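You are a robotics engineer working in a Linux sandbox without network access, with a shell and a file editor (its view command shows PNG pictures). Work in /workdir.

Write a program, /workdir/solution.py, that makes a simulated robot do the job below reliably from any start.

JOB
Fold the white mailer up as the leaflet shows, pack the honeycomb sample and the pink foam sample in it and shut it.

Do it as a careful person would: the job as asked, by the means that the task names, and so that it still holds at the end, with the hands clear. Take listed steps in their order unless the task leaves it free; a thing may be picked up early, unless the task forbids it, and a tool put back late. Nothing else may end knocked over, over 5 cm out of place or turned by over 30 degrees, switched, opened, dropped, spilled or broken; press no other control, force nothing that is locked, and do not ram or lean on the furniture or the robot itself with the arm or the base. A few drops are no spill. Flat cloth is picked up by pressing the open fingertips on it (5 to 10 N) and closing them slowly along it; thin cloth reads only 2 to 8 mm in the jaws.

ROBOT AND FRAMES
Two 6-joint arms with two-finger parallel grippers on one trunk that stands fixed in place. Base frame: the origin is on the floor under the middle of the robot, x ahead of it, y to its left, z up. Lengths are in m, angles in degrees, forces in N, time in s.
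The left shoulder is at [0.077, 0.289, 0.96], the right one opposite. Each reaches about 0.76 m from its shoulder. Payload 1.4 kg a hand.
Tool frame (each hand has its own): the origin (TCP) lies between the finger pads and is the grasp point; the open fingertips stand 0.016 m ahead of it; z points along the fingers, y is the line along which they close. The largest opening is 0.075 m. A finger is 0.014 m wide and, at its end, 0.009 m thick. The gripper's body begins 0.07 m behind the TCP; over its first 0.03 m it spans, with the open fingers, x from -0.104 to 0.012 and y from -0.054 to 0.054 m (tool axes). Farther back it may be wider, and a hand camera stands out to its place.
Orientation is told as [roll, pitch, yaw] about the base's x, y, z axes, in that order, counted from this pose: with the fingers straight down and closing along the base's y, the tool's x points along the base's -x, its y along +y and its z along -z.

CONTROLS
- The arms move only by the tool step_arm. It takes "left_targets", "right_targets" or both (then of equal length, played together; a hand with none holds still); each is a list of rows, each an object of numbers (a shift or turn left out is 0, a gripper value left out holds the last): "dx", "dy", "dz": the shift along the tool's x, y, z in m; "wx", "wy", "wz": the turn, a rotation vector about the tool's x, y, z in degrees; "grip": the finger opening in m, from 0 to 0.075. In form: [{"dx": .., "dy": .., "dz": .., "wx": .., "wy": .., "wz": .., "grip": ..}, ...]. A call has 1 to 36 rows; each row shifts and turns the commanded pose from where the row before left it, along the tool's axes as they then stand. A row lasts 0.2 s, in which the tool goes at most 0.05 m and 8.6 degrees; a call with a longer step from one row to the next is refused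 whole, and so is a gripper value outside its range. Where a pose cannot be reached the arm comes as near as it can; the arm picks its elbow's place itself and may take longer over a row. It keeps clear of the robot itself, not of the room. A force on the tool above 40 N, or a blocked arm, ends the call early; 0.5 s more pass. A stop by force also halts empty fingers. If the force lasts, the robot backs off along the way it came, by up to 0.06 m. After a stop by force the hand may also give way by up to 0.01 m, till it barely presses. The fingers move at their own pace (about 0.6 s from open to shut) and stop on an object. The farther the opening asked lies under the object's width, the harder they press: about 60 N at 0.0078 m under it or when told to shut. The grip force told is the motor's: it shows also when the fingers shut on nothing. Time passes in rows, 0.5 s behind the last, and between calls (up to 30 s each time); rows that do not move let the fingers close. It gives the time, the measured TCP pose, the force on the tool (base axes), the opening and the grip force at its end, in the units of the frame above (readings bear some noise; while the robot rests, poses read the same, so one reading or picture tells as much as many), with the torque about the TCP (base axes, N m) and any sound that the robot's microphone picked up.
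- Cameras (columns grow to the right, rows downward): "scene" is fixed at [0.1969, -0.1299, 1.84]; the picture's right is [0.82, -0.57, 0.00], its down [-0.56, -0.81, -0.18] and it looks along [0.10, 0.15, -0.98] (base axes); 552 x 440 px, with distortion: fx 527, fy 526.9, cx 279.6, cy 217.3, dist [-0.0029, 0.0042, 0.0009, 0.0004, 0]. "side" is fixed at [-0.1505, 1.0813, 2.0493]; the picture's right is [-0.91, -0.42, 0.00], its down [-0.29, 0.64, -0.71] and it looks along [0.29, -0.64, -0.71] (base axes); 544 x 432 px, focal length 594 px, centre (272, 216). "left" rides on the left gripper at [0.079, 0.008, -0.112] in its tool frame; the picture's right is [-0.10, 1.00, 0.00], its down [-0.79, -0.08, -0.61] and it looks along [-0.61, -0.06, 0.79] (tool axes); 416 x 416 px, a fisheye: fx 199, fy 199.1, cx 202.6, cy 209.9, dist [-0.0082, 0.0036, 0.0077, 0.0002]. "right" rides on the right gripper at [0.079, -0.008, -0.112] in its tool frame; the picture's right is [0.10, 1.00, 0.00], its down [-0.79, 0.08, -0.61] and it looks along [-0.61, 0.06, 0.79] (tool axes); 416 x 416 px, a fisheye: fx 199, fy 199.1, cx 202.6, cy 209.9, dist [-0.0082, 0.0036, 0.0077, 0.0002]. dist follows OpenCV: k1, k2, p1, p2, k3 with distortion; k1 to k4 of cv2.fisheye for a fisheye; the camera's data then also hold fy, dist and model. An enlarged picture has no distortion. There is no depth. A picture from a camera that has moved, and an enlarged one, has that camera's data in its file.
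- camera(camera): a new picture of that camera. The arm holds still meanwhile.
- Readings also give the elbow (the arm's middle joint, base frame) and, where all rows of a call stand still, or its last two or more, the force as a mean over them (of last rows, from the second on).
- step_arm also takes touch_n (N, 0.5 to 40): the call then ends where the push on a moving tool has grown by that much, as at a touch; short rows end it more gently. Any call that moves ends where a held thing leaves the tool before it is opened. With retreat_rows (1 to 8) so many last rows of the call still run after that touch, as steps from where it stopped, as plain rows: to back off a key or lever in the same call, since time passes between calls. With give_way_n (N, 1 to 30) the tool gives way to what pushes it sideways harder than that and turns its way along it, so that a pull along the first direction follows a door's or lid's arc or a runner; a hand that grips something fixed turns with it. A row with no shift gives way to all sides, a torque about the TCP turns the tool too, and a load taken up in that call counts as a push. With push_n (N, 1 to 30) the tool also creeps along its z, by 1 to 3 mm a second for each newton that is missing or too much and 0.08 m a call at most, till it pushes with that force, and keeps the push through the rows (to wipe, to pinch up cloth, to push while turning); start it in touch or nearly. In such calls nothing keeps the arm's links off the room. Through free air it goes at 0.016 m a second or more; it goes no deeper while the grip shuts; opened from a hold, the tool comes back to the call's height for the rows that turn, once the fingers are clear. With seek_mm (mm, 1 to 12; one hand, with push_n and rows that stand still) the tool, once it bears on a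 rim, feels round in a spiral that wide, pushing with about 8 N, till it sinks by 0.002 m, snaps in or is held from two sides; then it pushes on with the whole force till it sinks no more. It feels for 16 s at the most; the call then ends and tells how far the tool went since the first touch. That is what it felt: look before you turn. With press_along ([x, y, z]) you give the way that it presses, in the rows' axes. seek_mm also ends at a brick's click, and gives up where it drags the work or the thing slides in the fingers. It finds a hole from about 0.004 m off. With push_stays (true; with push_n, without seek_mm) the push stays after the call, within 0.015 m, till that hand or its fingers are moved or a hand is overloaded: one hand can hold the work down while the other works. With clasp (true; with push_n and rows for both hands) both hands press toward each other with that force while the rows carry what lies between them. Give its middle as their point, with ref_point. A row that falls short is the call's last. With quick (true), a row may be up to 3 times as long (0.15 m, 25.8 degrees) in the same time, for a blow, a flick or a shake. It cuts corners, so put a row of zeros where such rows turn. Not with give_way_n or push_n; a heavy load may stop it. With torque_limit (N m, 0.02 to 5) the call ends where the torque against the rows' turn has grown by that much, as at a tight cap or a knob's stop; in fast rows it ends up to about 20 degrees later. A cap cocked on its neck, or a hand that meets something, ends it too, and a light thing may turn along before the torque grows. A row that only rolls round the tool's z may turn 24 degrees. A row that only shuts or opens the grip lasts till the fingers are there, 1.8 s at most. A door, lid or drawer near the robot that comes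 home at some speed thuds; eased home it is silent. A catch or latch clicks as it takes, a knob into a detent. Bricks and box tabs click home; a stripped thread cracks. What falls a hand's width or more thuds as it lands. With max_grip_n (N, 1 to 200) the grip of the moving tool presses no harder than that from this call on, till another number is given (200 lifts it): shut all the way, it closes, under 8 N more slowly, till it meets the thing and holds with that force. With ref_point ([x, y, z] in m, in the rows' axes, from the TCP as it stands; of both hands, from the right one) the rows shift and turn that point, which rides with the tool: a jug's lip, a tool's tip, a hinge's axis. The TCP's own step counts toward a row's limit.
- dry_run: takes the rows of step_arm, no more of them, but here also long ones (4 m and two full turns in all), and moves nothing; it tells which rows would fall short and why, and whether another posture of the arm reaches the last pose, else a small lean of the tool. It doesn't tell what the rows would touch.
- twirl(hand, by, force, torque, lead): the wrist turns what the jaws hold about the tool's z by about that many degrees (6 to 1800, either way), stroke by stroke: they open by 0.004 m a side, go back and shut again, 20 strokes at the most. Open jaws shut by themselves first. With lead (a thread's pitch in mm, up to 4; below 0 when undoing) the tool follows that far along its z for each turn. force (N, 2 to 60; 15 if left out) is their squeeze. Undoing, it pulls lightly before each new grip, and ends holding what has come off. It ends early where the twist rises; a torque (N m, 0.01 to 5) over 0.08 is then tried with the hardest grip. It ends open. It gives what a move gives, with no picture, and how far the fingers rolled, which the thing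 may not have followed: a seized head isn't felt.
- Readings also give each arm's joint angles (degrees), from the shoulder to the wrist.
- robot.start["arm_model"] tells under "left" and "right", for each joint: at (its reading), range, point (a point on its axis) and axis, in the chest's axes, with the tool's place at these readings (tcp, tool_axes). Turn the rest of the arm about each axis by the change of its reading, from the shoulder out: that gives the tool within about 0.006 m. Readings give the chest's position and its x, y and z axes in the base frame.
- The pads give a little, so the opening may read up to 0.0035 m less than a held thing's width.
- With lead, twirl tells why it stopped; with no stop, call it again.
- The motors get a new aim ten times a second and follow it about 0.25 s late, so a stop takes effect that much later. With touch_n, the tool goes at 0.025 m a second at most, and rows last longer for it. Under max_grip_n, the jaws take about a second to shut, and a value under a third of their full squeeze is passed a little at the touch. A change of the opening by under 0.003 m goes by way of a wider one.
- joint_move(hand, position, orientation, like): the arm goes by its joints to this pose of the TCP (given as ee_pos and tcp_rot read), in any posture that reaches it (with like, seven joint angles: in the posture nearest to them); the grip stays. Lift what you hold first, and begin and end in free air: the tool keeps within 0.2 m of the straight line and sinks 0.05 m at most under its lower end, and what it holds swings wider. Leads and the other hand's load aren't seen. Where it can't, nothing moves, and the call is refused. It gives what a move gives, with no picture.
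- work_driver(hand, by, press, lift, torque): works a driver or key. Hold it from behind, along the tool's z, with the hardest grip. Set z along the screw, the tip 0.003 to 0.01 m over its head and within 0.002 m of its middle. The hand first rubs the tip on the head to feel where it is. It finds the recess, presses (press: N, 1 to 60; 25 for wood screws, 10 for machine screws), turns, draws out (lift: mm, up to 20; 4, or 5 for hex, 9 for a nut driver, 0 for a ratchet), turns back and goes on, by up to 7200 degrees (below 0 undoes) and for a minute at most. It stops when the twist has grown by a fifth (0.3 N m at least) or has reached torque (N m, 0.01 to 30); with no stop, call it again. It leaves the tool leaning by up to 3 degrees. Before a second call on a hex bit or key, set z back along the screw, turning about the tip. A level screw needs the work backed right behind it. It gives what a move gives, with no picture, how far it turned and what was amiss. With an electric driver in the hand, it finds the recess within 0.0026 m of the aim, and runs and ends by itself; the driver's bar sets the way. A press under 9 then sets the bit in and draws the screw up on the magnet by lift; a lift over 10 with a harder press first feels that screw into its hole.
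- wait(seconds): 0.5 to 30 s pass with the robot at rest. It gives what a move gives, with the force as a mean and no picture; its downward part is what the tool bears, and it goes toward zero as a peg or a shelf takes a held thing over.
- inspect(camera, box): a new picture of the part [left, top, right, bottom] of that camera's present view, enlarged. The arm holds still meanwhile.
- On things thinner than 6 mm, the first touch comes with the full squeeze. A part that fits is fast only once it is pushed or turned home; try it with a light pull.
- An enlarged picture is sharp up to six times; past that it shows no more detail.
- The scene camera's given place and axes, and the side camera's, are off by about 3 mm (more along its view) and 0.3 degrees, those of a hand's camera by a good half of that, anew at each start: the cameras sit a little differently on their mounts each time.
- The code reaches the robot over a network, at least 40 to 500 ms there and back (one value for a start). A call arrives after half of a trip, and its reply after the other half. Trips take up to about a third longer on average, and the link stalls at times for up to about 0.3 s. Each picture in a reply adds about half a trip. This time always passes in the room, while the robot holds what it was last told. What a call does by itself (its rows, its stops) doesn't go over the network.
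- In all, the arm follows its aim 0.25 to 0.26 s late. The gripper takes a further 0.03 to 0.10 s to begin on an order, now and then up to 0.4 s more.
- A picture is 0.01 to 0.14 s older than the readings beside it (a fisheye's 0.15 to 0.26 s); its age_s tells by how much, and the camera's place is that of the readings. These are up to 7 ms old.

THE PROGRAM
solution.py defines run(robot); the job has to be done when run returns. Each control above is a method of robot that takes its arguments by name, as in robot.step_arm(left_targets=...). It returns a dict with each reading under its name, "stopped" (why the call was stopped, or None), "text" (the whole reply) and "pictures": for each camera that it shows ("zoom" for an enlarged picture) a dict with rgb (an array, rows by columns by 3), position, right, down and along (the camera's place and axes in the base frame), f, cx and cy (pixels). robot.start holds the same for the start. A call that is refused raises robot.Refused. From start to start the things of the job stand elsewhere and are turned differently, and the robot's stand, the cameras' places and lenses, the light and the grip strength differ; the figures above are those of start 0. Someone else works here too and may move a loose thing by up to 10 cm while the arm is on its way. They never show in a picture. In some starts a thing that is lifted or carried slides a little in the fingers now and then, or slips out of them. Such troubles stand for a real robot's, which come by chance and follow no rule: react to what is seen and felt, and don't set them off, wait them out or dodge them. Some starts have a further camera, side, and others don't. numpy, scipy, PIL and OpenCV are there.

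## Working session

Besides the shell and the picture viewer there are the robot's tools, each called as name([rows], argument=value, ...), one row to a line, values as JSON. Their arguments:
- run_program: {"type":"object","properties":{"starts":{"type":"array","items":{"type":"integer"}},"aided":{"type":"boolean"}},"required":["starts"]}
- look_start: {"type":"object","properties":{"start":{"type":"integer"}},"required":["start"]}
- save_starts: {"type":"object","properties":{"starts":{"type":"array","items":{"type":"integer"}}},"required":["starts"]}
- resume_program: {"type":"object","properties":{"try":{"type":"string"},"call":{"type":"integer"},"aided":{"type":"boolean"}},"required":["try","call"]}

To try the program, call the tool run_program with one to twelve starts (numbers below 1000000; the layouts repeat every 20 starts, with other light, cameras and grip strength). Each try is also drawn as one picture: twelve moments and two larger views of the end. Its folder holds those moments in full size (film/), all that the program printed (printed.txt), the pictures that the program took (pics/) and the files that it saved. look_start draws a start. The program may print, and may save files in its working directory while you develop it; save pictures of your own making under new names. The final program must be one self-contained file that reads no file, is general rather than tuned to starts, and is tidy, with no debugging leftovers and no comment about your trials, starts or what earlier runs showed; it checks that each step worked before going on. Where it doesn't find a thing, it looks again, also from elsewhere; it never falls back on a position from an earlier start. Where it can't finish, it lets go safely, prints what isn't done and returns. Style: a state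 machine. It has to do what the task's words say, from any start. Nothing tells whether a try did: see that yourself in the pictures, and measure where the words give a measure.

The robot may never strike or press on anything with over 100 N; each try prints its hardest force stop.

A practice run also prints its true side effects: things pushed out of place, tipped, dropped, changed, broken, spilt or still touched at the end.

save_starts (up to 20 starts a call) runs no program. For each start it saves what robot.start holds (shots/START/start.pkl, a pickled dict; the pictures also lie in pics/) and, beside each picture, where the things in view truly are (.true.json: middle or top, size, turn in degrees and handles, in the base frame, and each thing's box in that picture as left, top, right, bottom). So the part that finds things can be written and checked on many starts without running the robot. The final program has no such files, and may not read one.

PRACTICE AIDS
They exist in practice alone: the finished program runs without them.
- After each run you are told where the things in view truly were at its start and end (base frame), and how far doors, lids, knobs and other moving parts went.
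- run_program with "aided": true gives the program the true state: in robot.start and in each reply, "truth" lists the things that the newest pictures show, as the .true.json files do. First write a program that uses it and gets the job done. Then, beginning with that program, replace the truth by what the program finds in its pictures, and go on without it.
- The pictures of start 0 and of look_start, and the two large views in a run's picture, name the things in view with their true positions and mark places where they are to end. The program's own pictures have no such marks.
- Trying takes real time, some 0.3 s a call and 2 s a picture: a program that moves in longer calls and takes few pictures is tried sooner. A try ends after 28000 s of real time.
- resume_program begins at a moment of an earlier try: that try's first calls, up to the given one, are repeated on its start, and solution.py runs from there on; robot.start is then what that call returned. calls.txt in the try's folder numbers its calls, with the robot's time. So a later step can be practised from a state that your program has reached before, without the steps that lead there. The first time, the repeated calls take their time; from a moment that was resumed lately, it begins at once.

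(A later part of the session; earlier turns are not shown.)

```bash
cd /workdir && cat src/c_arm.py src/d_eyes.py
```

```text
# ---------------------------------------------------------------- the arms

JOINTS = [0, 1, 3, 4, 5, 6]                             # the readings list a fixed joint too
TIP = np.array([0, 0, 0.016])                           # fingertips in the tool frame
STIFFNESS = np.array([80, 80, 80, 10, 10, 10.0])        # N m per radian of lag behind the command
PLAY = np.radians([0.37, 0.18, 0.05, 0.46, 0.7, 0.6])   # friction, as lag
PLAY_PER_NM = np.radians([0, 0.135, 0.19, 0.35, 0.6, 0])
DROOP = np.radians([0, 0, 0.3, 0, 0.12, 0])
FLEX_PER_NM = np.radians([0, 0.045, 0, 0.4, 0.38, 0])   # give between a motor and its link
SLACK_LOADED = np.radians([0, 0.06, 0, 0.11, 0.11, 0.03])
SLACK_MOVING = np.radians([0.13, 0.06, 0, 0.04, 0.07, 0.06])
MARGINS = np.radians([[3, 3, 23, 3, 3, 3], [-3] * 6])   # kept from the joints' lower and upper ends
HAND_TIPS = np.array([(79, 0, -128), (-85, 35, -105), (-85, -35, -105), (-45, 0, -200)]) / 1000   # camera, body, wrist
TRUNK_CORNER = 0.169, 0.845                             # x and z within which the hands may not be sent
BRISK = dict(step=30, swing=8)


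class Trouble(Exception):
    """A step cannot go on as planned."""


def read_pose(reply, hand):
    R = Rotation.from_euler('xyz', reply[hand + '_tcp_rot'], degrees=True).as_matrix() @ FINGERS_DOWN
    return np.array(reply[hand + '_ee_pos']), R


class Arm:
    """Kinematics of one arm, with its calibration and a model of its soft, sticking joints."""

    def __init__(self, start, hand):
        self.hand = hand
        model = start['arm_model'][hand]
        chest, origin = np.array(start['chest axes']).T, np.array(start['chest position'])
        self.zero = np.radians(model['at'])[JOINTS]
        self.limits = np.radians(model['range'])[JOINTS].T
        self.points = np.array(model['point'])[JOINTS] @ chest.T + origin
        self.axes = unit(np.array(model['axis'])[JOINTS] @ chest.T)
        self.tcp = chest @ model['tcp'] + origin, chest @ square_up(model['tool_axes'])
        p, R = read_pose(start, hand)
        lens, view = picture_pose(start['pictures'][hand])
        self.mount = R.T @ (lens - p), R.T @ view
        self.errors = np.zeros(18)      # joint zeros, camera mount (shift, turn), arm's foot (shift, turn)
        self.heading = np.zeros(6)      # the way each joint moved last
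        self.trim = np.zeros(6)
        self.read(start)
        self.restart()

    def read(self, reply):
        self.angles = reply[self.hand + '_joint angles']
        self.q = self.reading(*read_pose(reply, self.hand))
        self.opening, self.squeeze = reply[self.hand + '_grip_width'] * 1000, reply[self.hand + '_gripper_force']

    def reading(self, p, R):
        return self.inverse(p, R, np.radians(self.angles)[JOINTS], self.limits)[0] - SLACK_MOVING * self.heading

    def restart(self):
        """Takes the present posture as the one wanted, with no load."""
        self.wanted, self.reversal, self.sent = self.q.copy(), self.q.copy(), self.q.copy()
        self.heading, self.load, self.grip = np.zeros(6), np.zeros(6), None
        self.command = self.chain(self.q)[:2]

    def chain(self, q):
        """TCP pose by the readings, and the joints' points and axes."""
        R, t = np.eye(3), np.zeros(3)
        points, axes = np.zeros((6, 3)), np.zeros((6, 3))
        for j in range(6):
            points[j], axes[j] = R @ self.points[j] + t, R @ self.axes[j]
            R = R @ rot(self.axes[j] * (q[j] - self.zero[j]))
            t = points[j] - R @ self.points[j]
        return R @ self.tcp[0] + t, R @ self.tcp[1], points, axes

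    def jacobian(self, q):
        p, R, points, axes = self.chain(q)
        return np.hstack([np.cross(axes, p + R @ TIP - points), axes]).T

    def inverse(self, p, R, q, limits):
        """Readings for a TCP pose, and the miss. At a joint's limit the tool leans, so that the tips keep their place."""
        low, high = limits
        q = np.clip(q, low, high)
        for _ in range(30):
            at, axes_now, points, axes = self.chain(q)
            tip = at + axes_now @ TIP
            miss = np.r_[p + R @ TIP - tip, 0.05 * rotvec(R @ axes_now.T)]
            J = np.hstack([np.cross(axes, tip - points), 0.05 * axes]).T
            for _ in range(2):
                step = np.linalg.solve(J.T @ J + 1e-6 * np.eye(6), J.T @ miss)
                J[:, ((q <= low) & (step < 0)) | ((q >= high) & (step > 0))] = 0
            if np.abs(step).max() < 1e-4:
                break
            q = np.clip(q + step * min(1, 0.3 / np.abs(step).max()), low, high)
        return q, norm(miss)

    def weight(self, q):
        """The torque of the links' weight at each joint."""
        p, R, points, axes = self.chain(q)
        torque = np.zeros(6)
        for last, mass, centre in ((1, 1.0, points[2]), (2, 0.6, (points[2] + points[3]) / 2), (3, 0.5, points[4]),
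                                   (5, 0.8, p + R @ [-0.035, 0, -0.11])):
            arms = (centre - points)[:last + 1]
            torque[:last + 1] += 9.81 * mass * (axes[:last + 1, 1] * arms[:, 0] - axes[:last + 1, 0] * arms[:, 1])
        return torque

    def bend(self, q):
        torque = self.weight(q)
        return FLEX_PER_NM * torque + SLACK_LOADED * np.tanh(torque / 0.03)

    def true_tcp(self, bent, errors):
        p, R = self.chain(bent + errors[:6])[:2]
        foot = rot(errors[15:])
        return self.points[0] + errors[12:15] + foot @ (p - self.points[0]), foot @ R

    def tip(self, q=None):
        """True place of the fingertips and the tool's axes."""
        q = self.q if q is None else q
        p, R = self.true_tcp(q + self.bend(q), self.errors)
        return p + R @ TIP, R

    def lens(self, bent, errors):
        """True place and axes of the hand's camera."""
        p, R = self.true_tcp(bent, errors)
        return p + R @ (self.mount[0] + errors[6:9]), R @ rot(errors[9:12]) @ self.mount[1]

    def posture_in(self, picture):
        lens, view = picture_pose(picture)
        R = view @ self.mount[1].T
        q = self.reading(lens - R @ self.mount[0], R)
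        return q + self.bend(q)

    def solve(self, p, R, seed=None):
        """Readings at which the fingertips are truly at this pose, and by how much they would miss it."""
        seed = self.wanted if seed is None else seed
        foot = rot(self.errors[15:])
        tcp = self.points[0] + foot.T @ (p - R @ TIP - self.errors[12:15] - self.points[0])
        q, miss = self.inverse(tcp, foot.T @ R, seed + self.errors[:6], self.limits + MARGINS + self.errors[:6])
        return q - self.errors[:6] - self.bend(q), miss

    def reaches(self, ways):
        """Whether these waypoints can be reached in turn, clear of the trunk."""
        q = self.wanted
        for target in ways:
            q, miss = self.solve(target.p, target.R, q)
            off_trunk = ((target.p + HAND_TIPS @ target.R.T)[:, ::2] - TRUNK_CORNER).max(1).min()
            if miss > 1e-3 or off_trunk < 0.03:
                return False
        return True

    def bearing(self, p):
        """Direction in degrees and distance from the arm's foot to a point."""
        x, y = (p - self.points[0])[:2]
        return np.degrees(np.arctan2(y, x)), np.hypot(x, y)

    def aim(self, q, load):
        """The pose to command so that the joints come to q while the fingertips exert this load."""
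        moved = q - self.reversal
        going = (moved * self.heading > 0) | (np.abs(moved) > 0.001)
        self.heading[going], self.reversal[going] = np.sign(moved[going]), q[going]
        self.wanted, self.load = q, load
        torque = self.jacobian(q).T @ load
        play = PLAY + PLAY_PER_NM * np.abs(torque - self.weight(q))
        lead = play * self.heading - DROOP + self.trim + torque / STIFFNESS
        self.sent = np.clip(q + lead, self.limits[0] + 0.01, self.limits[1] - 0.01)
        return self.chain(self.sent)[:2]

    def force_for(self, shift):
        """The force at the fingertips that bends the joints by this shift."""
        J = self.jacobian(self.q)[:3]
        return np.linalg.solve(J / STIFFNESS @ J.T + 0.001 * np.eye(3), shift)


class Rig:
    """Moves both arms along waypoints."""

    def __init__(self, robot):
        self.robot = robot
        self.arms = {hand: Arm(robot.start, hand) for hand in HANDS}
        self.clicks = 0

    def call(self, control, **arguments):
        try:
            reply = getattr(self.robot, control)(**arguments)
        except self.robot.Refused as refusal:
            raise Trouble(f'{control} was refused: {refusal}') from refusal
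        if 'left_ee_pos' in reply:
            for arm in self.arms.values():
                arm.read(reply)
        self.clicks += 'click' in reply['text']
        return reply

    def wait(self, seconds):
        self.call('wait', seconds=seconds)

    def grip(self, hand, mm, newtons=200):
        self.call('step_arm', max_grip_n=newtons, **{hand + '_targets': [{'grip': mm / 1000}] + [{}] * 5})
        self.arms[hand].grip = mm

    def resend(self):
        """Sets the commanded poses outright; rows count from them, and a stop resets them."""
        for hand, arm in self.arms.items():
            p, R = arm.command
            angles = Rotation.from_matrix(R @ FINGERS_DOWN).as_euler('xyz', degrees=True)
            self.call('joint_move', hand=hand, position=p.tolist(), orientation=angles.tolist(), like=list(arm.angles))
            arm.grip = None

    def restart(self):
        for arm in self.arms.values():
            arm.restart()
        self.resend()

    def rows_to(self, hand, pose, grip, count):
        arm = self.arms[hand]
        (p0, R0), (p, R) = arm.command, pose
        twist = rotvec(R0.T @ R) / count
        rows = [dict(zip(('dx', 'dy', 'dz', 'wx', 'wy', 'wz'),
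                         np.r_[(R0 @ rot(twist * i)).T @ (p - p0) / count, np.degrees(twist)].tolist()))
                for i in range(count)]
        if grip is not None and grip != arm.grip:
            rows[0]['grip'], arm.grip = float(grip) / 1000, grip
        arm.command = pose
        return rows

    def rows_needed(self, hand, pose):
        p0, R0 = self.arms[hand].command
        return max(1, int(np.ceil(max(norm(pose[0] - p0) / 0.048, norm(rotvec(R0.T @ pose[1])) / 0.146))))

    def send(self, plan, rest):
        """Plays a list of {hand: (commanded pose, grip)}. Card that yields in the jaws counts as lost and ends a
        call; the move then goes on from there."""
        done = stops = 0
        while done < len(plan):
            rows, source = {hand: [] for hand in plan[0]}, []
            while done < len(plan):
                count = max(self.rows_needed(hand, pose) for hand, (pose, _) in plan[done].items())
                if source and len(source) + count + rest > 36:
                    break
                for hand, (pose, grip) in plan[done].items():
                    rows[hand] += self.rows_to(hand, pose, grip, count)
                source += [done] * count
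                done += 1
            still = [{}] * (rest if done == len(plan) else 0)
            reply = self.call('step_arm', **{hand + '_targets': rows[hand] + still for hand in rows})
            if reply['stopped']:
                stops += 1
                if 'held' not in reply['stopped'] or stops > 4:
                    raise Trouble(reply['stopped'])
                row = next(int(word) for word in reply['stopped'].split() if word.isdigit())
                done = source[min(row, len(source)) - 1]
                for hand, (pose, _) in plan[max(done - 1, 0)].items():
                    self.arms[hand].command = pose
                self.resend()
            elif 'out of reach' in reply['text']:
                raise Trouble('a pose was out of reach')

    def move_both(self, paths, step=20, swing=5, rest=2):
        """Moves the hands together, at most step mm and swing degrees a row, and rests some rows at the end."""
        plan = []
        for i in range(max(map(len, paths.values()))):
            legs, count = {}, 1
            for hand, path in paths.items():
                arm, end = self.arms[hand], path[min(i, len(path) - 1)]
                p, R = arm.tip(arm.wanted)
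                twist = rotvec(R.T @ end.R)
                legs[hand] = p, R, arm.load, twist, end
                count = max(count, norm(end.p - p) * 1000 / step, np.degrees(norm(twist)) / swing,
                            norm((end.load - arm.load)[:3]) / 3)
            for k in np.linspace(0, 1, int(np.ceil(count - 0.01)) + 1)[1:]:
                plan.append({})
                for hand, (p, R, load, twist, end) in legs.items():
                    arm = self.arms[hand]
                    q, miss = arm.solve(p + (end.p - p) * k, R @ rot(twist * k))
                    if miss > 0.02:
                        raise Trouble('a pose is out of reach')
                    plan[-1][hand] = arm.aim(q, load + (end.load - load) * k), end.grip
        self.send(plan, rest)

    def move(self, hand, *path, **pace):
        self.move_both({hand: path}, **pace)

    def settle(self, hand, within=1.5):
        """Works off what friction has left of a move through free air."""
        arm = self.arms[hand]
        for _ in range(2):
            if norm(arm.tip()[0] - arm.tip(arm.wanted)[0]) * 1000 < within:
                break
            miss = arm.wanted - arm.q
            short = (np.abs(miss) > 0.002) & (miss * arm.heading > 0)
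            past = (np.abs(miss) > 0.002) & ~short
            arm.trim[short] = np.clip(arm.trim + miss, -0.026, 0.026)[short]
            arm.heading[past], arm.trim[past] = np.sign(miss[past]), 0
            self.send([{hand: (arm.aim(arm.wanted, arm.load), None)}], 2)
        arm.trim[:] = 0

    def follow(self, hand, way_at, stations, most, within, step=5):
        """Pushes along a path against a springy load, adding force (up to most) wherever the fingers lag."""
        arm, extra = self.arms[hand], np.zeros(3)
        for station in stations:
            for _ in range(4):
                target = way_at(station)
                force = target.load[:3] + extra
                force *= min(1, most / (norm(force) + 1e-9))
                self.move(hand, target.pushing(force), step=step)
                miss = target.p - arm.tip()[0]
                extra = force - target.load[:3] + 0.6 * arm.force_for(miss)
                if norm(miss) * 1000 < within:
                    break


# ---------------------------------------------------------------- the cameras

ERROR_SIZES = np.array([0.03] * 6 + [0.002] * 3 + [0.003] * 3 + [0.002] * 3 + [0.004] * 3)
FIXED = np.zeros(3 + len(PANELS))


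class Eyes:
    """Takes pictures, and calibrates arms and cameras on the flat blank."""

    def __init__(self, rig):
        self.rig = rig
        self.scene = rig.robot.start['pictures']['scene']
        self.scene_shift, self.scene_turn = np.zeros(3), np.eye(3)
        self.rounds = []

    def hand(self, hand):
        arm = self.rig.arms[hand]
        picture = self.rig.call('camera', camera=hand)['pictures'][hand]
        doubt = (0.008, 0.07) if not self.rounds else (0.001 + 0.0005 * norm(arm.load[:3]), 0.006)
        return View(picture, *arm.lens(arm.posture_in(picture), arm.errors), doubt)

    def overhead(self, centre=None, radius=0.26):
        """The scene camera's whole picture, or an enlarged part round a point."""
        if centre is None:
            picture = self.rig.call('camera', camera='scene')['pictures']['scene']
        else:
            whole = View(self.scene, *picture_pose(self.scene), (0, 0))
            half = radius / norm(centre - whole.lens) * self.scene['f']
            corners = np.clip(whole.project(centre) + [[-half], [half]], 0, self.scene['rgb'].shape[1::-1])
            picture = self.rig.call('inspect', camera='scene', box=corners.ravel().astype(int).tolist())['pictures']['zoom']
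        lens, axes = picture_pose(picture)
        doubt = (0.004, 0.006) if not self.rounds else (0.001, 0.0005)
        return View(picture, lens + self.scene_shift, self.scene_turn @ axes, doubt)

    def sight(self, hand, blank):
        """The arm's posture and its camera's pose in the blank's frame, or None if the blank is not seen well."""
        view = self.hand(hand)
        view.doubt = np.repeat((0.008, 0.03 if self.rounds else 0.07), 3)
        _, (points,) = fit([view], blank, FIXED, rounds=11)
        if points < 80:
            return None
        return hand, self.rig.arms[hand].posture_in(view.picture), blank.local(view.lens), blank.R.T @ view.axes

    def calibrate(self, blank, sightings):
        """Fits the arms' errors and the blank's place to these and earlier sightings. Returns whether they agree."""
        rounds, arms = self.rounds + [(blank.pose, sightings)], self.rig.arms

        def unpack(x):
            errors = x[:36].reshape(2, 18) * ERROR_SIZES
            errors[:, 16] += 0.02 * x[36]       # the trunk leans under both arms alike
            places = [Frame(pose + shift * [0.01, 0.01, 1]) for (pose, _), shift in zip(rounds, x[37:].reshape(-1, 3))]
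            return dict(zip(HANDS, errors)), places

        def misses(x):
            errors, places = unpack(x)
            rows = [x]
            for place, (_, seen) in zip(places, rounds):
                for hand, posture, lens, axes in seen:
                    p, R = arms[hand].lens(posture, errors[hand])
                    twist = rotvec(place.R @ axes @ R.T)
                    lever = R @ arms[hand].mount[1].T @ (TIP - arms[hand].mount[0])
                    rows += [(place.point(lens) - p + np.cross(twist, lever)) / 0.0005, twist / 0.002]
            return np.concatenate(rows)

        result = least_squares(misses, np.zeros(37 + 3 * len(rounds)), loss='soft_l1', f_scale=2, ftol=1e-4)
        if np.percentile(np.abs(result.fun[len(result.x):]), 90) > 4:
            return False
        errors, places = unpack(result.x)
        for hand, arm in arms.items():
            arm.errors = errors[hand]
        blank.place(places[-1].pose)
        self.rounds = rounds
        return True

    def align_scene(self, blank):
        view = self.overhead(blank.point((0, 70, 0)))
        view.doubt = np.repeat((0.004, 0.008), 3)
        _, (points,) = fit([view], blank, FIXED)
        if points > 60:
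            lens, axes = picture_pose(view.picture)
            self.scene_shift, self.scene_turn = view.lens - lens, view.axes @ axes.T

    def measure(self, box, unsure):
        """Finds the mailer's place and folds, near its last place or else farther off. A hand on it hides much."""
        enough = 0.3 if any(arm.load.any() for arm in self.rig.arms.values()) else 0.5
        views, found = [self.hand(hand) for hand in HANDS], []
        for centre, reach in ((box.point((0, 40, 50)), 0.024), (None, 0.15)):
            trial = Mailer(box.pose, box.folds)
            found.append((track([*map(copy, views), self.overhead(centre)], trial, unsure, reach), trial))
            if found[-1][0] > enough:
                break
        support, best = max(found, key=lambda pair: pair[0])
        if support < 0.2:
            raise Trouble('the mailer is not to be seen')
        box.place(best.pose)
        box.folds.update(best.folds)
```

```bash
cd /workdir && sed -n 150,280p src/b_see.py; cat src/z_dev.py
```

```text
        """Offset of the likeliest edge from each point, and the trust in it."""
        steps = np.arange(-1, 1.01, 1 / 40) * (2 + 2.5 * spread)[:, None]
        strength = self.strength(steps)
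        best = np.argmax(strength * np.exp(-0.5 * (steps / (1 + 2 * spread[:, None])) ** 2), 1)[:, None]
        peak = strength ** 3 * (np.abs(steps - np.take_along_axis(steps, best, 1)) < 2)
        return (peak * steps).sum(1) / (peak.sum(1) + 1e-9), ramp(np.take_along_axis(strength, best, 1)[:, 0], 0.2, 0.6)

    def support(self):
        """For each point, up to 1 if its edge is there and down to -1 if the table shows in place of the card."""
        found = ramp(self.strength(np.arange(-2, 2.1, 0.5)[None]).max(1), 0.2, 0.6)
        around = self.pixels[:, None] + np.array([-3, -1.5, 0, 1.5, 3])[:, None] * self.normals[:, None]
        return 1.15 * found - 0.15 - 0.85 * self.view.read(self.view.maps['table'], around).min(1)


def fit(views, mailer, doubt, rounds=9):
    """Moves the mailer's place and folds, and the cameras, till the model's rims lie on the edges in the views.
    Returns the doubt that is left, and the number of rim points that each view confirms."""
    doubt = np.r_[doubt, np.concatenate([view.doubt for view in views])]
    own = len(doubt) - 6 * len(views)
    moved, spread = np.zeros(len(doubt)), np.eye(len(doubt))
    for _ in range(rounds):
        shape, rows, offsets, trusts, noises = Shape(mailer), [], [], [], []
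        motions = shape.motions()
        for i, view in enumerate(views):
            edges = Edges(view, shape)
            row, slopes = np.zeros((len(edges.index), len(doubt))), edges.slopes()
            row[:, :own] = np.einsum('nkj,nj->nk', motions[edges.index], slopes)
            row[:, own + 6 * i:own + 6 * i + 6] = np.hstack([-slopes, np.cross(slopes, edges.points - view.lens)])
            row *= doubt
            reach = np.minimum(np.sqrt(((row @ spread) * row).sum(1)), 14)
            offset, trust = edges.match(reach)
            rows.append(row), offsets.append(offset), trusts.append(trust), noises.append(0.5 + reach / 2)
        J, offset, trust, noise = map(np.concatenate, (rows, offsets, trusts, noises))
        step = np.zeros(len(doubt))
        for power in (1, 1, 1, 2, 2, 2):
            weight = trust / (1 + ((offset - J @ step) / noise) ** 2) ** power / noise ** 2
            left = np.linalg.inv(J.T * weight @ J / 3 + np.eye(len(doubt)))
            step = left @ (J.T @ (weight * offset) / 3 - moved)
        moved, spread = moved + step, 0.35 * spread + 0.65 * left
        change = step * doubt
        mailer.place(mailer.pose + change[:3])
        for name, angle in zip(PANELS, change[3:own]):
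            mailer.folds[name] += angle
        for view, nudge in zip(views, change[own:].reshape(-1, 6)):
            view.lens, view.axes = view.lens + nudge[:3], rot(nudge[3:]) @ view.axes
    agree = np.split(trust * (np.abs(offset - J @ step) < 1), np.cumsum([len(row) for row in rows])[:-1])
    return (np.sqrt(np.diag(left)) * doubt)[:own], [part.sum() for part in agree]


def search(probes, centre, spans, steps):
    """The place (x, y, yaw) near the centre at which the probes agree best with the pictures, and how well.
    A probe is a view, a map of it, points in mm and the weight of the map at each point."""
    spans, steps = np.array(spans, float), np.array(steps, float)
    while True:
        xs, ys, yaws = (c + np.arange(-(span // step), span // step + 1) * step
                        for c, span, step in zip(centre, spans, steps))
        origins = np.array([(x, y, TABLE) for x in xs for y in ys])
        scores = np.array([sum(view.read(image, view.project(origins[:, None] + points @ turn(z=yaw).T / 1000)) @ weights
                               for view, image, points, weights in probes) for yaw in yaws])
        k, i = np.unravel_index(scores.argmax(), scores.shape)
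        centre = np.array([*origins[i, :2], yaws[k]])
        if steps[0] < 0.001:
            return centre, scores[k, i]
        spans, steps = steps * 1.01, steps / 3


def mailer_probes(views, mailer):
    """Card lies just inside the mailer's outline as each view sees it, and the table just outside."""
    shape, probes = Shape(mailer), []
    for view in views:
        edges = Edges(view, shape)
        index = edges.index[~edges.brown][::3]
        points = np.vstack([shape.points[index] + shape.outward[index] * mm / 1000 for mm in (-14, -4, 4, 14)])
        weights = np.repeat([1, 1, -1, -1], len(index)) / (len(points) + 1) / len(views)
        probes.append((view, view.maps['card'] - view.maps['table'], mailer.local(points), weights))
    return probes


def edges_of(views, mailer, names=PANELS):
    shape, among = Shape(mailer), np.isin(OWNER, [list(PANELS).index(name) for name in names])
    return [Edges(view, shape, among) for view in views]


def scan(views, mailer, name, unsure):
    """Tries a fold at all its angles, and takes the best if the views clearly favour it over the present one.
    Edges that the other panels account for do not count."""
    shares = {name: 0.55, name.replace('inner', 'top'): 0.45} if name.endswith('inner') else {name: 1}
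    moving = [panel for panel in PANELS if name in lineage(panel)]
    loose = set(unsure) & set(moving) - {name}
    names = [panel for panel in moving if not loose & set(lineage(panel))]
    present = sum(mailer.folds[fold] for fold in shares)
    taken = [edges.pixels[edges.support() > 0.5] for edges in edges_of(views, mailer, set(PANELS) - set(moving))]

    def score(angle):
        trial = Mailer(mailer.pose, mailer.folds | {fold: angle * share for fold, share in shares.items()})
        total = -interp(abs(angle - present), [0, 25], [0, 4])
        for edges, pixels in zip(edges_of(views, trial, names), taken):
            total += np.minimum(edges.support(), norm(edges.pixels[:, None] - pixels).min(1, initial=9) > 4).sum()
        return total
    most = 60 if name == 'base' else 181 if len(shares) > 1 else 125
    best = max(np.r_[present, 0:most:3 * len(shares)], key=score)
    if best != present:
        mailer.folds.update({fold: best * share for fold, share in shares.items()})


def track(views, mailer, unsure, reach):
    """Finds the mailer within a reach (m) of its last place, and then its folds. Returns the mean support."""
    spans, steps = np.array([1, 1, 300]) * reach, np.array([1, 1, 400]) * reach / 6
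    mailer.place(search(mailer_probes(views, mailer), mailer.pose, spans, steps)[0])
    poses = [(view.lens, view.axes) for view in views]
    for _ in range(2):
        for name in PANELS:
            if name in unsure and not name.endswith('top'):
                scan(views, mailer, name, unsure)
        for view, pose in zip(views, poses):
            view.lens, view.axes = pose
        fit(views, mailer, np.r_[0.004, 0.004, 1.5, [5 if name in unsure else 3 * (name != 'base') for name in PANELS]])
    return np.concatenate([edges.support() for edges in edges_of(views, mailer)]).mean()


def sample_probes(views, name, floor):
    """A sample's colour lies just inside its outline, and not just outside."""
    rim, outward = rim_of(oblong(-SAMPLE_HALF[0], SAMPLE_HALF[0], -SAMPLE_HALF[1], SAMPLE_HALF[1]), 17)
    layers = [(-10, 1), (-2, 1), (-2, 0), (2, 0), (2, 1), (10, 1)]
    points = np.vstack([rim + outward * mm + UP * (floor + SAMPLE_HEIGHT[name] * top) for mm, top in layers])
    weights = np.repeat([-np.sign(mm) for mm, _ in layers], len(rim)) / len(points) / len(views)
    return [(view, view.maps[name] - np.maximum(view.maps['table'], view.maps['card']), points, weights)
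            for view in views]

# ================= DEV ONLY =================
import pickle,sys,traceback,time
np.set_printoptions(precision=1,suppress=True,linewidth=200)
TXT=open('log.txt','w'); USE_TRUTH=False; STOP=None; START=None; ERRSTOP=False; PICS=True; SEE=False; SNAP=()
def say(*a): print(*a,file=TXT,flush=True)
D=dict(n=0,T={},t=0,gauge=None,looks=0); JOB=None
def short(k):
    w=k.replace('white mailer ','').split()
    if w[0] in SIDE: return w[0]+'_'+('_'.join(w[1:]) if w[-1]=='ear' else w[-1] if w[-1] in('top','wing') else w[1])
    return w[0]
def tiny(k): return ''.join(x[0] for x in k.split('_')).upper() if '_' in k else k[:2]
def tfolds(): return {short(k):t['now'] for k,t in D['T'].items() if 'now' in t}|{'base':D['T']['white mailer']['tilt']}
def tpose(raw=False):
    m=D['T']['white mailer']; x0=np.r_[m['centre'][:2],m['yaw']]; A=tfolds(); O=[(on('base',A,0,0)[:2]/1000,m['centre'][:2])]
    for k,t in D['fresh'].items():
        n=short(k)
        if 'pivot' in t and n.split('_')[-1] not in('ear','wing'): O.append((on(n,A,*PANELS[n].pivot)[:2]/1000,t['pivot'][:2]))
    x=least_squares(lambda x:np.r_[np.concatenate([turn(z=x[2])[:2,:2]@p+x[:2]-q for p,q in O]),(x[2]-x0[2])*.001],x0).x
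    return x if raw else gauged(x)
def gauged(x):
    if D['gauge'] is None: return x
    a,b=D['gauge']; return np.r_[b[:2]+turn(z=b[2]-a[2])[:2,:2]@(x-a)[:2],x[2]+b[2]-a[2]]
def take(r):
    if r.get('truth'):
        D['fresh']={t['name']:t for t in r['truth']}; D['T'].update(D['fresh'])
    D['t']=r.get('time',D['t'])
_call=Rig.call
def call(s,control,**k):
    r=_call(s,control,**k); D['n']+=1; take(r); D['last']=r
    t=[l for l in r['text'].split('\n') if not l.startswith(('left_','right_','chest','time','left joints','right joints','stops so far'))]
    if t and control not in('camera','inspect','joint_move','wait'): say('   !',D['n'],str(t)[:150])
    return r
Rig.call=call
def fstr(F): return ' '.join(f'{tiny(k)}={a:.0f}' for k,a in F.items() if abs(a)>1.5)
def st(tag,*hands):
    b=JOB.box; out=[]
    for h in hands:
        a=JOB.arms[h]; p,R=a.tip(); pw,Rw=a.tip(a.wanted)
        out.append(f'{h[0]}{b.local(p).round().astype(int)} e{((p-pw)@b.R*1000).round().astype(int)} r{np.degrees(norm(rotvec(R@Rw.T))):.0f} f{norm(a.load[:3]):.0f} g{a.opening:.1f}/{D["last"].get(h+"_gripper_force",0):.0f}')
    if D['T']: x=tpose(); out+=[fstr(tfolds()),f'| {b.local(np.r_[x[:2],TABLE])[:2]} {x[2]-b.pose[2]:.1f}']
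    say(D['n'],tag,*[' '.join(o.split()).replace('[ ','[') for o in out])
def where():
    f=sys._getframe(2)
    while f.f_code.co_name in('move','move_both','mb'): f=f.f_back
    return f.f_code.co_name[:12]
_mb=Rig.move_both
def mb(s,paths,**k):
    try: _mb(s,paths,**k)
    finally: st(where(),*paths)
    if where() in SNAP: s.call('camera',camera='left'); s.call('camera',camera='right'); JOB.eyes.overhead(JOB.box.point((0,0,50)),.2)
Rig.move_both=mb
_wait=Rig.wait
def wait(s,t):
    _wait(s,t)
    if t>2: st('waited')
Rig.wait=wait
_cal=Eyes.calibrate
def cal(s,blank,sg):
    p=blank.pose.copy(); t0=time.process_time(); ok=_cal(s,blank,sg); say('cal',ok,len(sg),(blank.pose-p)*[1e3,1e3,1],f'{time.process_time()-t0:.0f}s',*[np.degrees(a.errors[:6]) for a in s.rig.arms.values()])
    if ok and D['T']: D['gauge']=tpose(True),blank.pose.copy()
    return ok
Eyes.calibrate=cal
_fit=fit
def fit(v,m,d,**k):
    r=_fit(v,m,d,**k)
    if not d.any(): say('   fit',round(r[1][0]))
    return r
_search=search
def search(*a):
    p,sc=_search(*a); tr=[(k[:4],(gauged(np.r_[t['centre'][:2],t['yaw']])-p)*[1e3,1e3,1],t['centre'][2],t['tilt']) for k,t in D['T'].items() if k.endswith('sample')]
    say('   search',p.round(3).tolist(),round(sc,2),*(min(tr,key=lambda t:norm(t[1][:2])) if tr else ())); return p,sc
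_measure=Eyes.measure
def measure(s,box,unsure):
    D['looks']+=1; prior=box.pose.copy(),dict(box.folds); seen=[]
    if USE_TRUTH and not SEE:
        if PICS: seen=[s.hand(h) for h in HANDS]+[s.overhead(box.point((0,40,50)))]
    else:
        h,o=s.hand,s.overhead
        s.hand=lambda *a:keep(seen,h(*a)); s.overhead=lambda *a:keep(seen,o(*a))
        try: _measure(s,box,unsure)
        finally: del s.hand,s.overhead
    tr=(tpose(),tfolds(),[short(k) for k in D['fresh']]) if D['T'] else None
    if tr and (SEE or not USE_TRUTH): say('  ERR',(box.pose-tr[0])*[1e3,1e3,1],fstr({k:(box.folds[k]-a)*(abs(box.folds[k]-a)>3) for k,a in tr[1].items()}))
    pickle.dump(dict(state=D['state'],where=sys._getframe(2).f_code.co_name,prior=prior,unsure=unsure,truth=tr,grips=[a.opening for a in s.rig.arms.values()],tips=[a.tip() for a in s.rig.arms.values()],
        views=[(v.picture|{'rgb':cv2.imencode('.png',v.picture['rgb'])[1]},*getattr(v,'first',(v.lens,v.axes)),v.doubt[::3]) for v in seen]),open(f'look{D["n"]:04d}.pkl','wb'))
    if USE_TRUTH: box.place(tr[0]); box.folds.update(tr[1])
    say(D['n'],'LOOK',(box.pose*[1e3,1e3,1]),fstr(box.folds))
_track=track
def track(*a):
    q=_track(*a); say('   track',a[3],round(q,2)); return q
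def keep(L,v): v.first=v.lens,v.axes; L.append(v); return v
Eyes.measure=measure
def pack_state(state):
    j=JOB; return pickle.dumps(dict(state=state,visits=j.visits,D={k:v for k,v in D.items() if k!='last'},arms={h:a.__dict__ for h,a in j.arms.items()},clicks=j.rig.clicks,box=(j.box.pose,j.folds),
        eyes={k:v for k,v in j.eyes.__dict__.items() if k!='rig'}|{'scene':j.eyes.scene|{'rgb':np.zeros(j.eyes.scene['rgb'].shape[:2]+(0,),np.uint8)}},job={k:v for k,v in j.__dict__.items() if k not in('rig','arms','move','eyes','box','folds','views')}))
def unpack_state(robot):
    d=pickle.loads(STATE); j=Job.__new__(Job); j.__dict__.update(d['job']); j.rig=Rig.__new__(Rig); j.rig.robot=robot; j.rig.clicks=d['clicks']; j.arms=j.rig.arms={}
    for h in HANDS: a=j.arms[h]=Arm.__new__(Arm); a.__dict__.update(d['arms'][h])
    j.move=j.rig.move; j.eyes=Eyes.__new__(Eyes); j.eyes.__dict__.update(d['eyes'],rig=j.rig); j.eyes.scene['rgb']=np.zeros(j.eyes.scene['rgb'].shape[:2]+(3,),np.uint8); j.box=Mailer(*d['box']); j.folds=j.box.folds; D.update(d['D'])
    j.visits=d['visits']; j.views=[]
    return j,d['state']
class Halt(Exception): pass
_rec=Job.recover
def rec(s,state):
    say('TROUBLE',sys.exc_info()[1])
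    if ERRSTOP: raise Halt()
    return _rec(s,state)
Job.recover=rec
def run(robot):
    global JOB
    if STATE: JOB,state=unpack_state(robot); state=START or state; JOB.rig.resend()
    else: JOB,state=Job(robot),'survey'
    job=JOB; take(robot.start); D['last']=robot.start; n=-9; D['n']+=0
    try:
        while state and job.visits[state]<MOST_VISITS and not(STOP and state.startswith(STOP)):
            D['state']=state
            if D['n']>n+2: open(f'{D["n"]}_{state.replace(" ","_")}.ck','wb').write(pack_state(state))
            n=D['n']; say('=====',D['n'],state,f't={D["t"]:.0f}')
            state=job.step(state)
        if state: open(f'{D["n"]}_end.ck','wb').write(pack_state(state))
    except Halt: pass
    except Exception: say(traceback.format_exc()); print(traceback.format_exc()[-600:])
    print('END',state,{k:v for k,v in job.visits.items() if v>2})
```

```bash
cd /workdir && cat src/a_base.py && sed -n 60,125p src/b_see.py
```

```text
"""Folds the white mailer, packs the two samples into it and shuts it.

The mailer is modelled as hinged panels. Its place and folds are measured by fitting the model's edges to the
pictures, and the same fit, on the flat blank, calibrates the arms and cameras. The job is a state machine in which
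each state does one step of the leaflet, measures the result and names the state that follows.

The mailer's frame is in mm: u runs to the right, v toward the lid, z up from the table. The base frame is in m.
"""
from collections import Counter, namedtuple
from copy import copy

import cv2
import numpy as np
from numpy import interp
from scipy.optimize import least_squares
from scipy.spatial.transform import Rotation

TABLE = 0.74
UP = np.array([0.0, 0.0, 1.0])
FINGERS_DOWN = np.diag([-1.0, 1.0, -1.0])
HANDS = ('left', 'right')
SIDE = {'left': -1, 'right': 1}
OTHER = {'left': 'right', 'right': 'left'}


# ---------------------------------------------------------------- geometry

def sind(angle):
    return np.sin(np.radians(angle))


def cosd(angle):
    return np.cos(np.radians(angle))


def norm(v):
    return np.linalg.norm(v, axis=-1)


def unit(v):
    return np.asarray(v, float) / (norm(v)[..., None] + 1e-12)


def rot(vector):
    """Rotation matrix of a rotation vector in radians."""
    return cv2.Rodrigues(np.array(vector, float))[0]


def turn(x=0, y=0, z=0):
    """Rotation matrix of a rotation vector in degrees."""
    return rot(np.radians([x, y, z]))


def rotvec(R):
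    return Rotation.from_matrix(R).as_rotvec()


def square_up(columns):
    """The rotation matrix nearest to three rounded axes."""
    u, _, vt = np.linalg.svd(np.array(columns).T)
    return u @ vt


def lean(spin=0, to_u=0, to_v=0):
    """Tool axes in the mailer's frame: fingers down and closing along u, spun, then pointed toward u and v."""
    return turn(to_v, -to_u) @ turn(z=90 + spin) @ FINGERS_DOWN


class Way(namedtuple('Way', 'p R grip load')):
    """A waypoint: place of the fingertips, tool axes, opening in mm (None keeps it), force and moment to exert."""

    def moved(self, shift):
        return self._replace(p=self.p + shift)

    def raised(self, mm):
        return self.moved(UP * mm / 1000)

    def backed(self, mm):
        return self.moved(-self.R[:, 2] * mm / 1000)

    def opened(self, mm):
        return self._replace(grip=mm)

    def pushing(self, force):
        return self._replace(load=np.r_[force, 0, 0, 0])

    def pressing(self, newtons):
        return self.pushing(-newtons * UP)


def way(p, R, grip=None):
    return Way(np.array(p, float), R, grip, np.zeros(6))


# ---------------------------------------------------------------- the mailer

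HALF_CARD = 1.4
Panel = namedtuple('Panel', 'parent pivot axis outline')


def mirrored(outline, u=1, v=1):
    return [(u * a, v * b) for a, b in outline]


def oblong(u0, u1, v0, v1):
    return [(u0, v0), (u1, v0), (u1, v1), (u0, v1)]


def make_panels():
    """The panels as they lie in the flat blank. The base's own fold is its tilt about the back crease."""
    ear = [(95, 54.8), (139, 54.8), (143, 59), (143, 93), (118, 107.3), (95, 109)]
    wing = [(87.2, 114), (96, 115), (104, 118), (113, 124), (122, 133), (130, 145), (137.3, 156.5),
            (137.3, 187.3), (87.2, 204.5)]
    tuck = [(82.8, 209.9), (82.8, 243), (81.5, 251), (76.5, 258), (69, 263), (61, 264.5)]
    panels = {
        'base': Panel(None, (0, 51.5), (-1, 0), oblong(-98.4, 98.4, -51.5, 51.5)),
        'front': Panel('base', (0, -51.5), (-1, 0), oblong(-95, 95, -110.7, -51.5)),
        'back': Panel('base', (0, 51.5), (1, 0), oblong(-95, 95, 51.5, 110.4)),
        'lid': Panel('back', (0, 110.4), (1, 0), oblong(-87.2, 87.2, 110.4, 209.9)),
        'tuck': Panel('lid', (0, 209.9), (1, 0), tuck + mirrored(tuck, -1)[::-1]),
    }
    for hand, s in SIDE.items():
        for name, parent, u, outline in (
                ('front_ear', 'front', 95, mirrored(ear, 1, -1)),
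                ('back_ear', 'back', 95, ear),
                ('outer', 'base', 98.4, oblong(98.4, 157.2, -53.2, 53.2)),
                ('top', f'{hand}_outer', 157.2, oblong(157.2, 164, -49, 49)),
                ('inner', f'{hand}_top', 164, [(164, -49), (222, -46), (222, 46), (164, 49)]),
                ('wing', 'lid', 87.2, wing)):
            panels[f'{hand}_{name}'] = Panel(parent, (s * u, 0), (0, -s), mirrored(outline, s))
    return panels


PANELS = make_panels()


def panel_frame(name, folds):
    """Rotation and shift that take a panel's points from the flat blank into the mailer's frame."""
    if name is None:
        return np.eye(3), UP * HALF_CARD
    panel = PANELS[name]
    R, t = panel_frame(panel.parent, folds)
    fold = turn(*np.multiply(panel.axis, folds.get(name, 0)))
    pivot = np.array([*panel.pivot, 0])
    return R @ fold, t + R @ (pivot - fold @ pivot)


def on(name, folds, u, v, z=0):
    """Where a point of a panel is under these folds; z counts from the card's middle toward its inner face."""
    R, t = panel_frame(name, folds)
    return R @ [u, v, z] + t


def inward(name, folds):
    """The direction in which a panel moves as it is folded."""
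    return panel_frame(name, folds)[0][:, 2]


class Frame:
    """A place on the table (x, y, yaw), with mm as its unit."""

    def __init__(self, pose):
        self.place(pose)

    def place(self, pose):
        self.pose = np.array(pose, float)
        self.origin = np.array([pose[0], pose[1], TABLE])
        self.R = turn(z=pose[2])

    def point(self, p):
        return self.origin + np.asarray(p, float) @ self.R.T / 1000

    def local(self, p):
        return (p - self.origin) @ self.R * 1000

    def way(self, p, R, grip=None, force=(0, 0, 0), moment=(0, 0, 0)):
        return Way(self.point(p), self.R @ R, grip, np.r_[self.R @ force, self.R @ moment])


class Mailer(Frame):
    def __init__(self, pose, folds=None):
        super().__init__(pose)
        self.folds = dict.fromkeys(PANELS, 0.0) | (folds or {})


        normals += [out * np.sign(out @ (a - corners.mean(0)))] * count
    return np.array(points), np.array(normals)


def lineage(name):
    return [name] + lineage(PANELS[name].parent) if name else []


def inside(rim, normals, spots):
    """Whether each spot lies within a convex rim."""
    sides = np.r_[True, norm(np.diff(normals, axis=0)) > 1e-6]
    return (spots @ normals[sides].T <= (rim * normals).sum(1)[sides]).all(1)


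RIMS = [rim_of(panel.outline) for panel in PANELS.values()]
OWNER = np.concatenate([[i] * len(points) for i, (points, _) in enumerate(RIMS)])
HANGS_ON = np.array([[fold in lineage(name) for fold in PANELS] for name in PANELS])
CUT = ~np.any([inside(*rim, np.vstack([points + normals / 2 for points, normals in RIMS])) for rim in RIMS], 0)


class Shape:
    """The mailer's panels and their rims in the base frame."""

    def __init__(self, mailer):
        self.origin = mailer.origin
        self.frames = [(mailer.R @ R, mailer.point(t)) for R, t in (panel_frame(name, mailer.folds) for name in PANELS)]
        self.points = np.vstack([points @ R.T / 1000 + t for (points, _), (R, t) in zip(RIMS, self.frames)])
        self.outward = np.vstack([normals @ R.T for (_, normals), (R, _) in zip(RIMS, self.frames)])
        self.faces = np.array([R[:, 2] for R, _ in self.frames])[OWNER]

    def motions(self):
        """How each rim point moves with x, y, yaw and each fold."""
        axes = np.array([R @ [*panel.axis, 0] for panel, (R, _) in zip(PANELS.values(), self.frames)])
        pivots = np.array([R @ [*panel.pivot, 0] / 1000 + t for panel, (R, t) in zip(PANELS.values(), self.frames)])
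        hinges = np.cross(axes, self.points[:, None] - pivots) * HANGS_ON[OWNER][..., None]
        shifts = np.broadcast_to(np.eye(3)[:2], (len(OWNER), 2, 3))
        spin = np.cross(UP, self.points - self.origin)[:, None]
        return np.hstack([shifts, np.radians(spin), np.radians(hinges)])

    def cast(self, lens, points):
        """For the rays from the lens through these points: how far beyond each point (m) the first panel is hit."""
        first = np.full(len(points), np.inf)
        for rim, (R, t) in zip(RIMS, self.frames):
            eye, rays = (lens - t) @ R, (points - lens) @ R
            share = -eye[2] / (rays[:, 2] + 1e-12)
            hit = (share > 0) & (share < first) & inside(*rim, 1000 * (eye + rays * share[:, None]))
            first[hit] = share[hit]
        return (first - 1) * norm(points - lens)


class Edges:
    """The rim points that a view should show, as steps from card to table or as the brown of a cut edge."""

    def __init__(self, view, shape, among=slice(None)):
        index = np.arange(len(OWNER))[among]
        index = index[shape.cast(view.lens, shape.points[index]) > -0.004]
        points, outward, faces = shape.points[index], shape.outward[index], shape.faces[index]
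        sight, along = view.lens - points, np.cross(faces, outward)
        pixel = norm(sight) / view.picture['f']
        facing, flat = (outward * unit(sight)).sum(1), (faces * unit(sight)).sum(1)
        across = unit(np.cross(along, sight))
        margin = across * (3 * pixel * np.sign((across * outward).sum(1)))[:, None]
        points = points + faces * (HALF_CARD / 1000 * np.sign(flat) * (facing < 0))[:, None]
        brown = CUT[index] & (facing > 0.35) & (points[:, 2] > TABLE + 0.01)
        step = (np.abs(flat) > 0.15) & np.isinf(shape.cast(view.lens, points + margin))
        step &= ~brown | (facing * 2 * HALF_CARD / 1000 < 1.5 * pixel)
```

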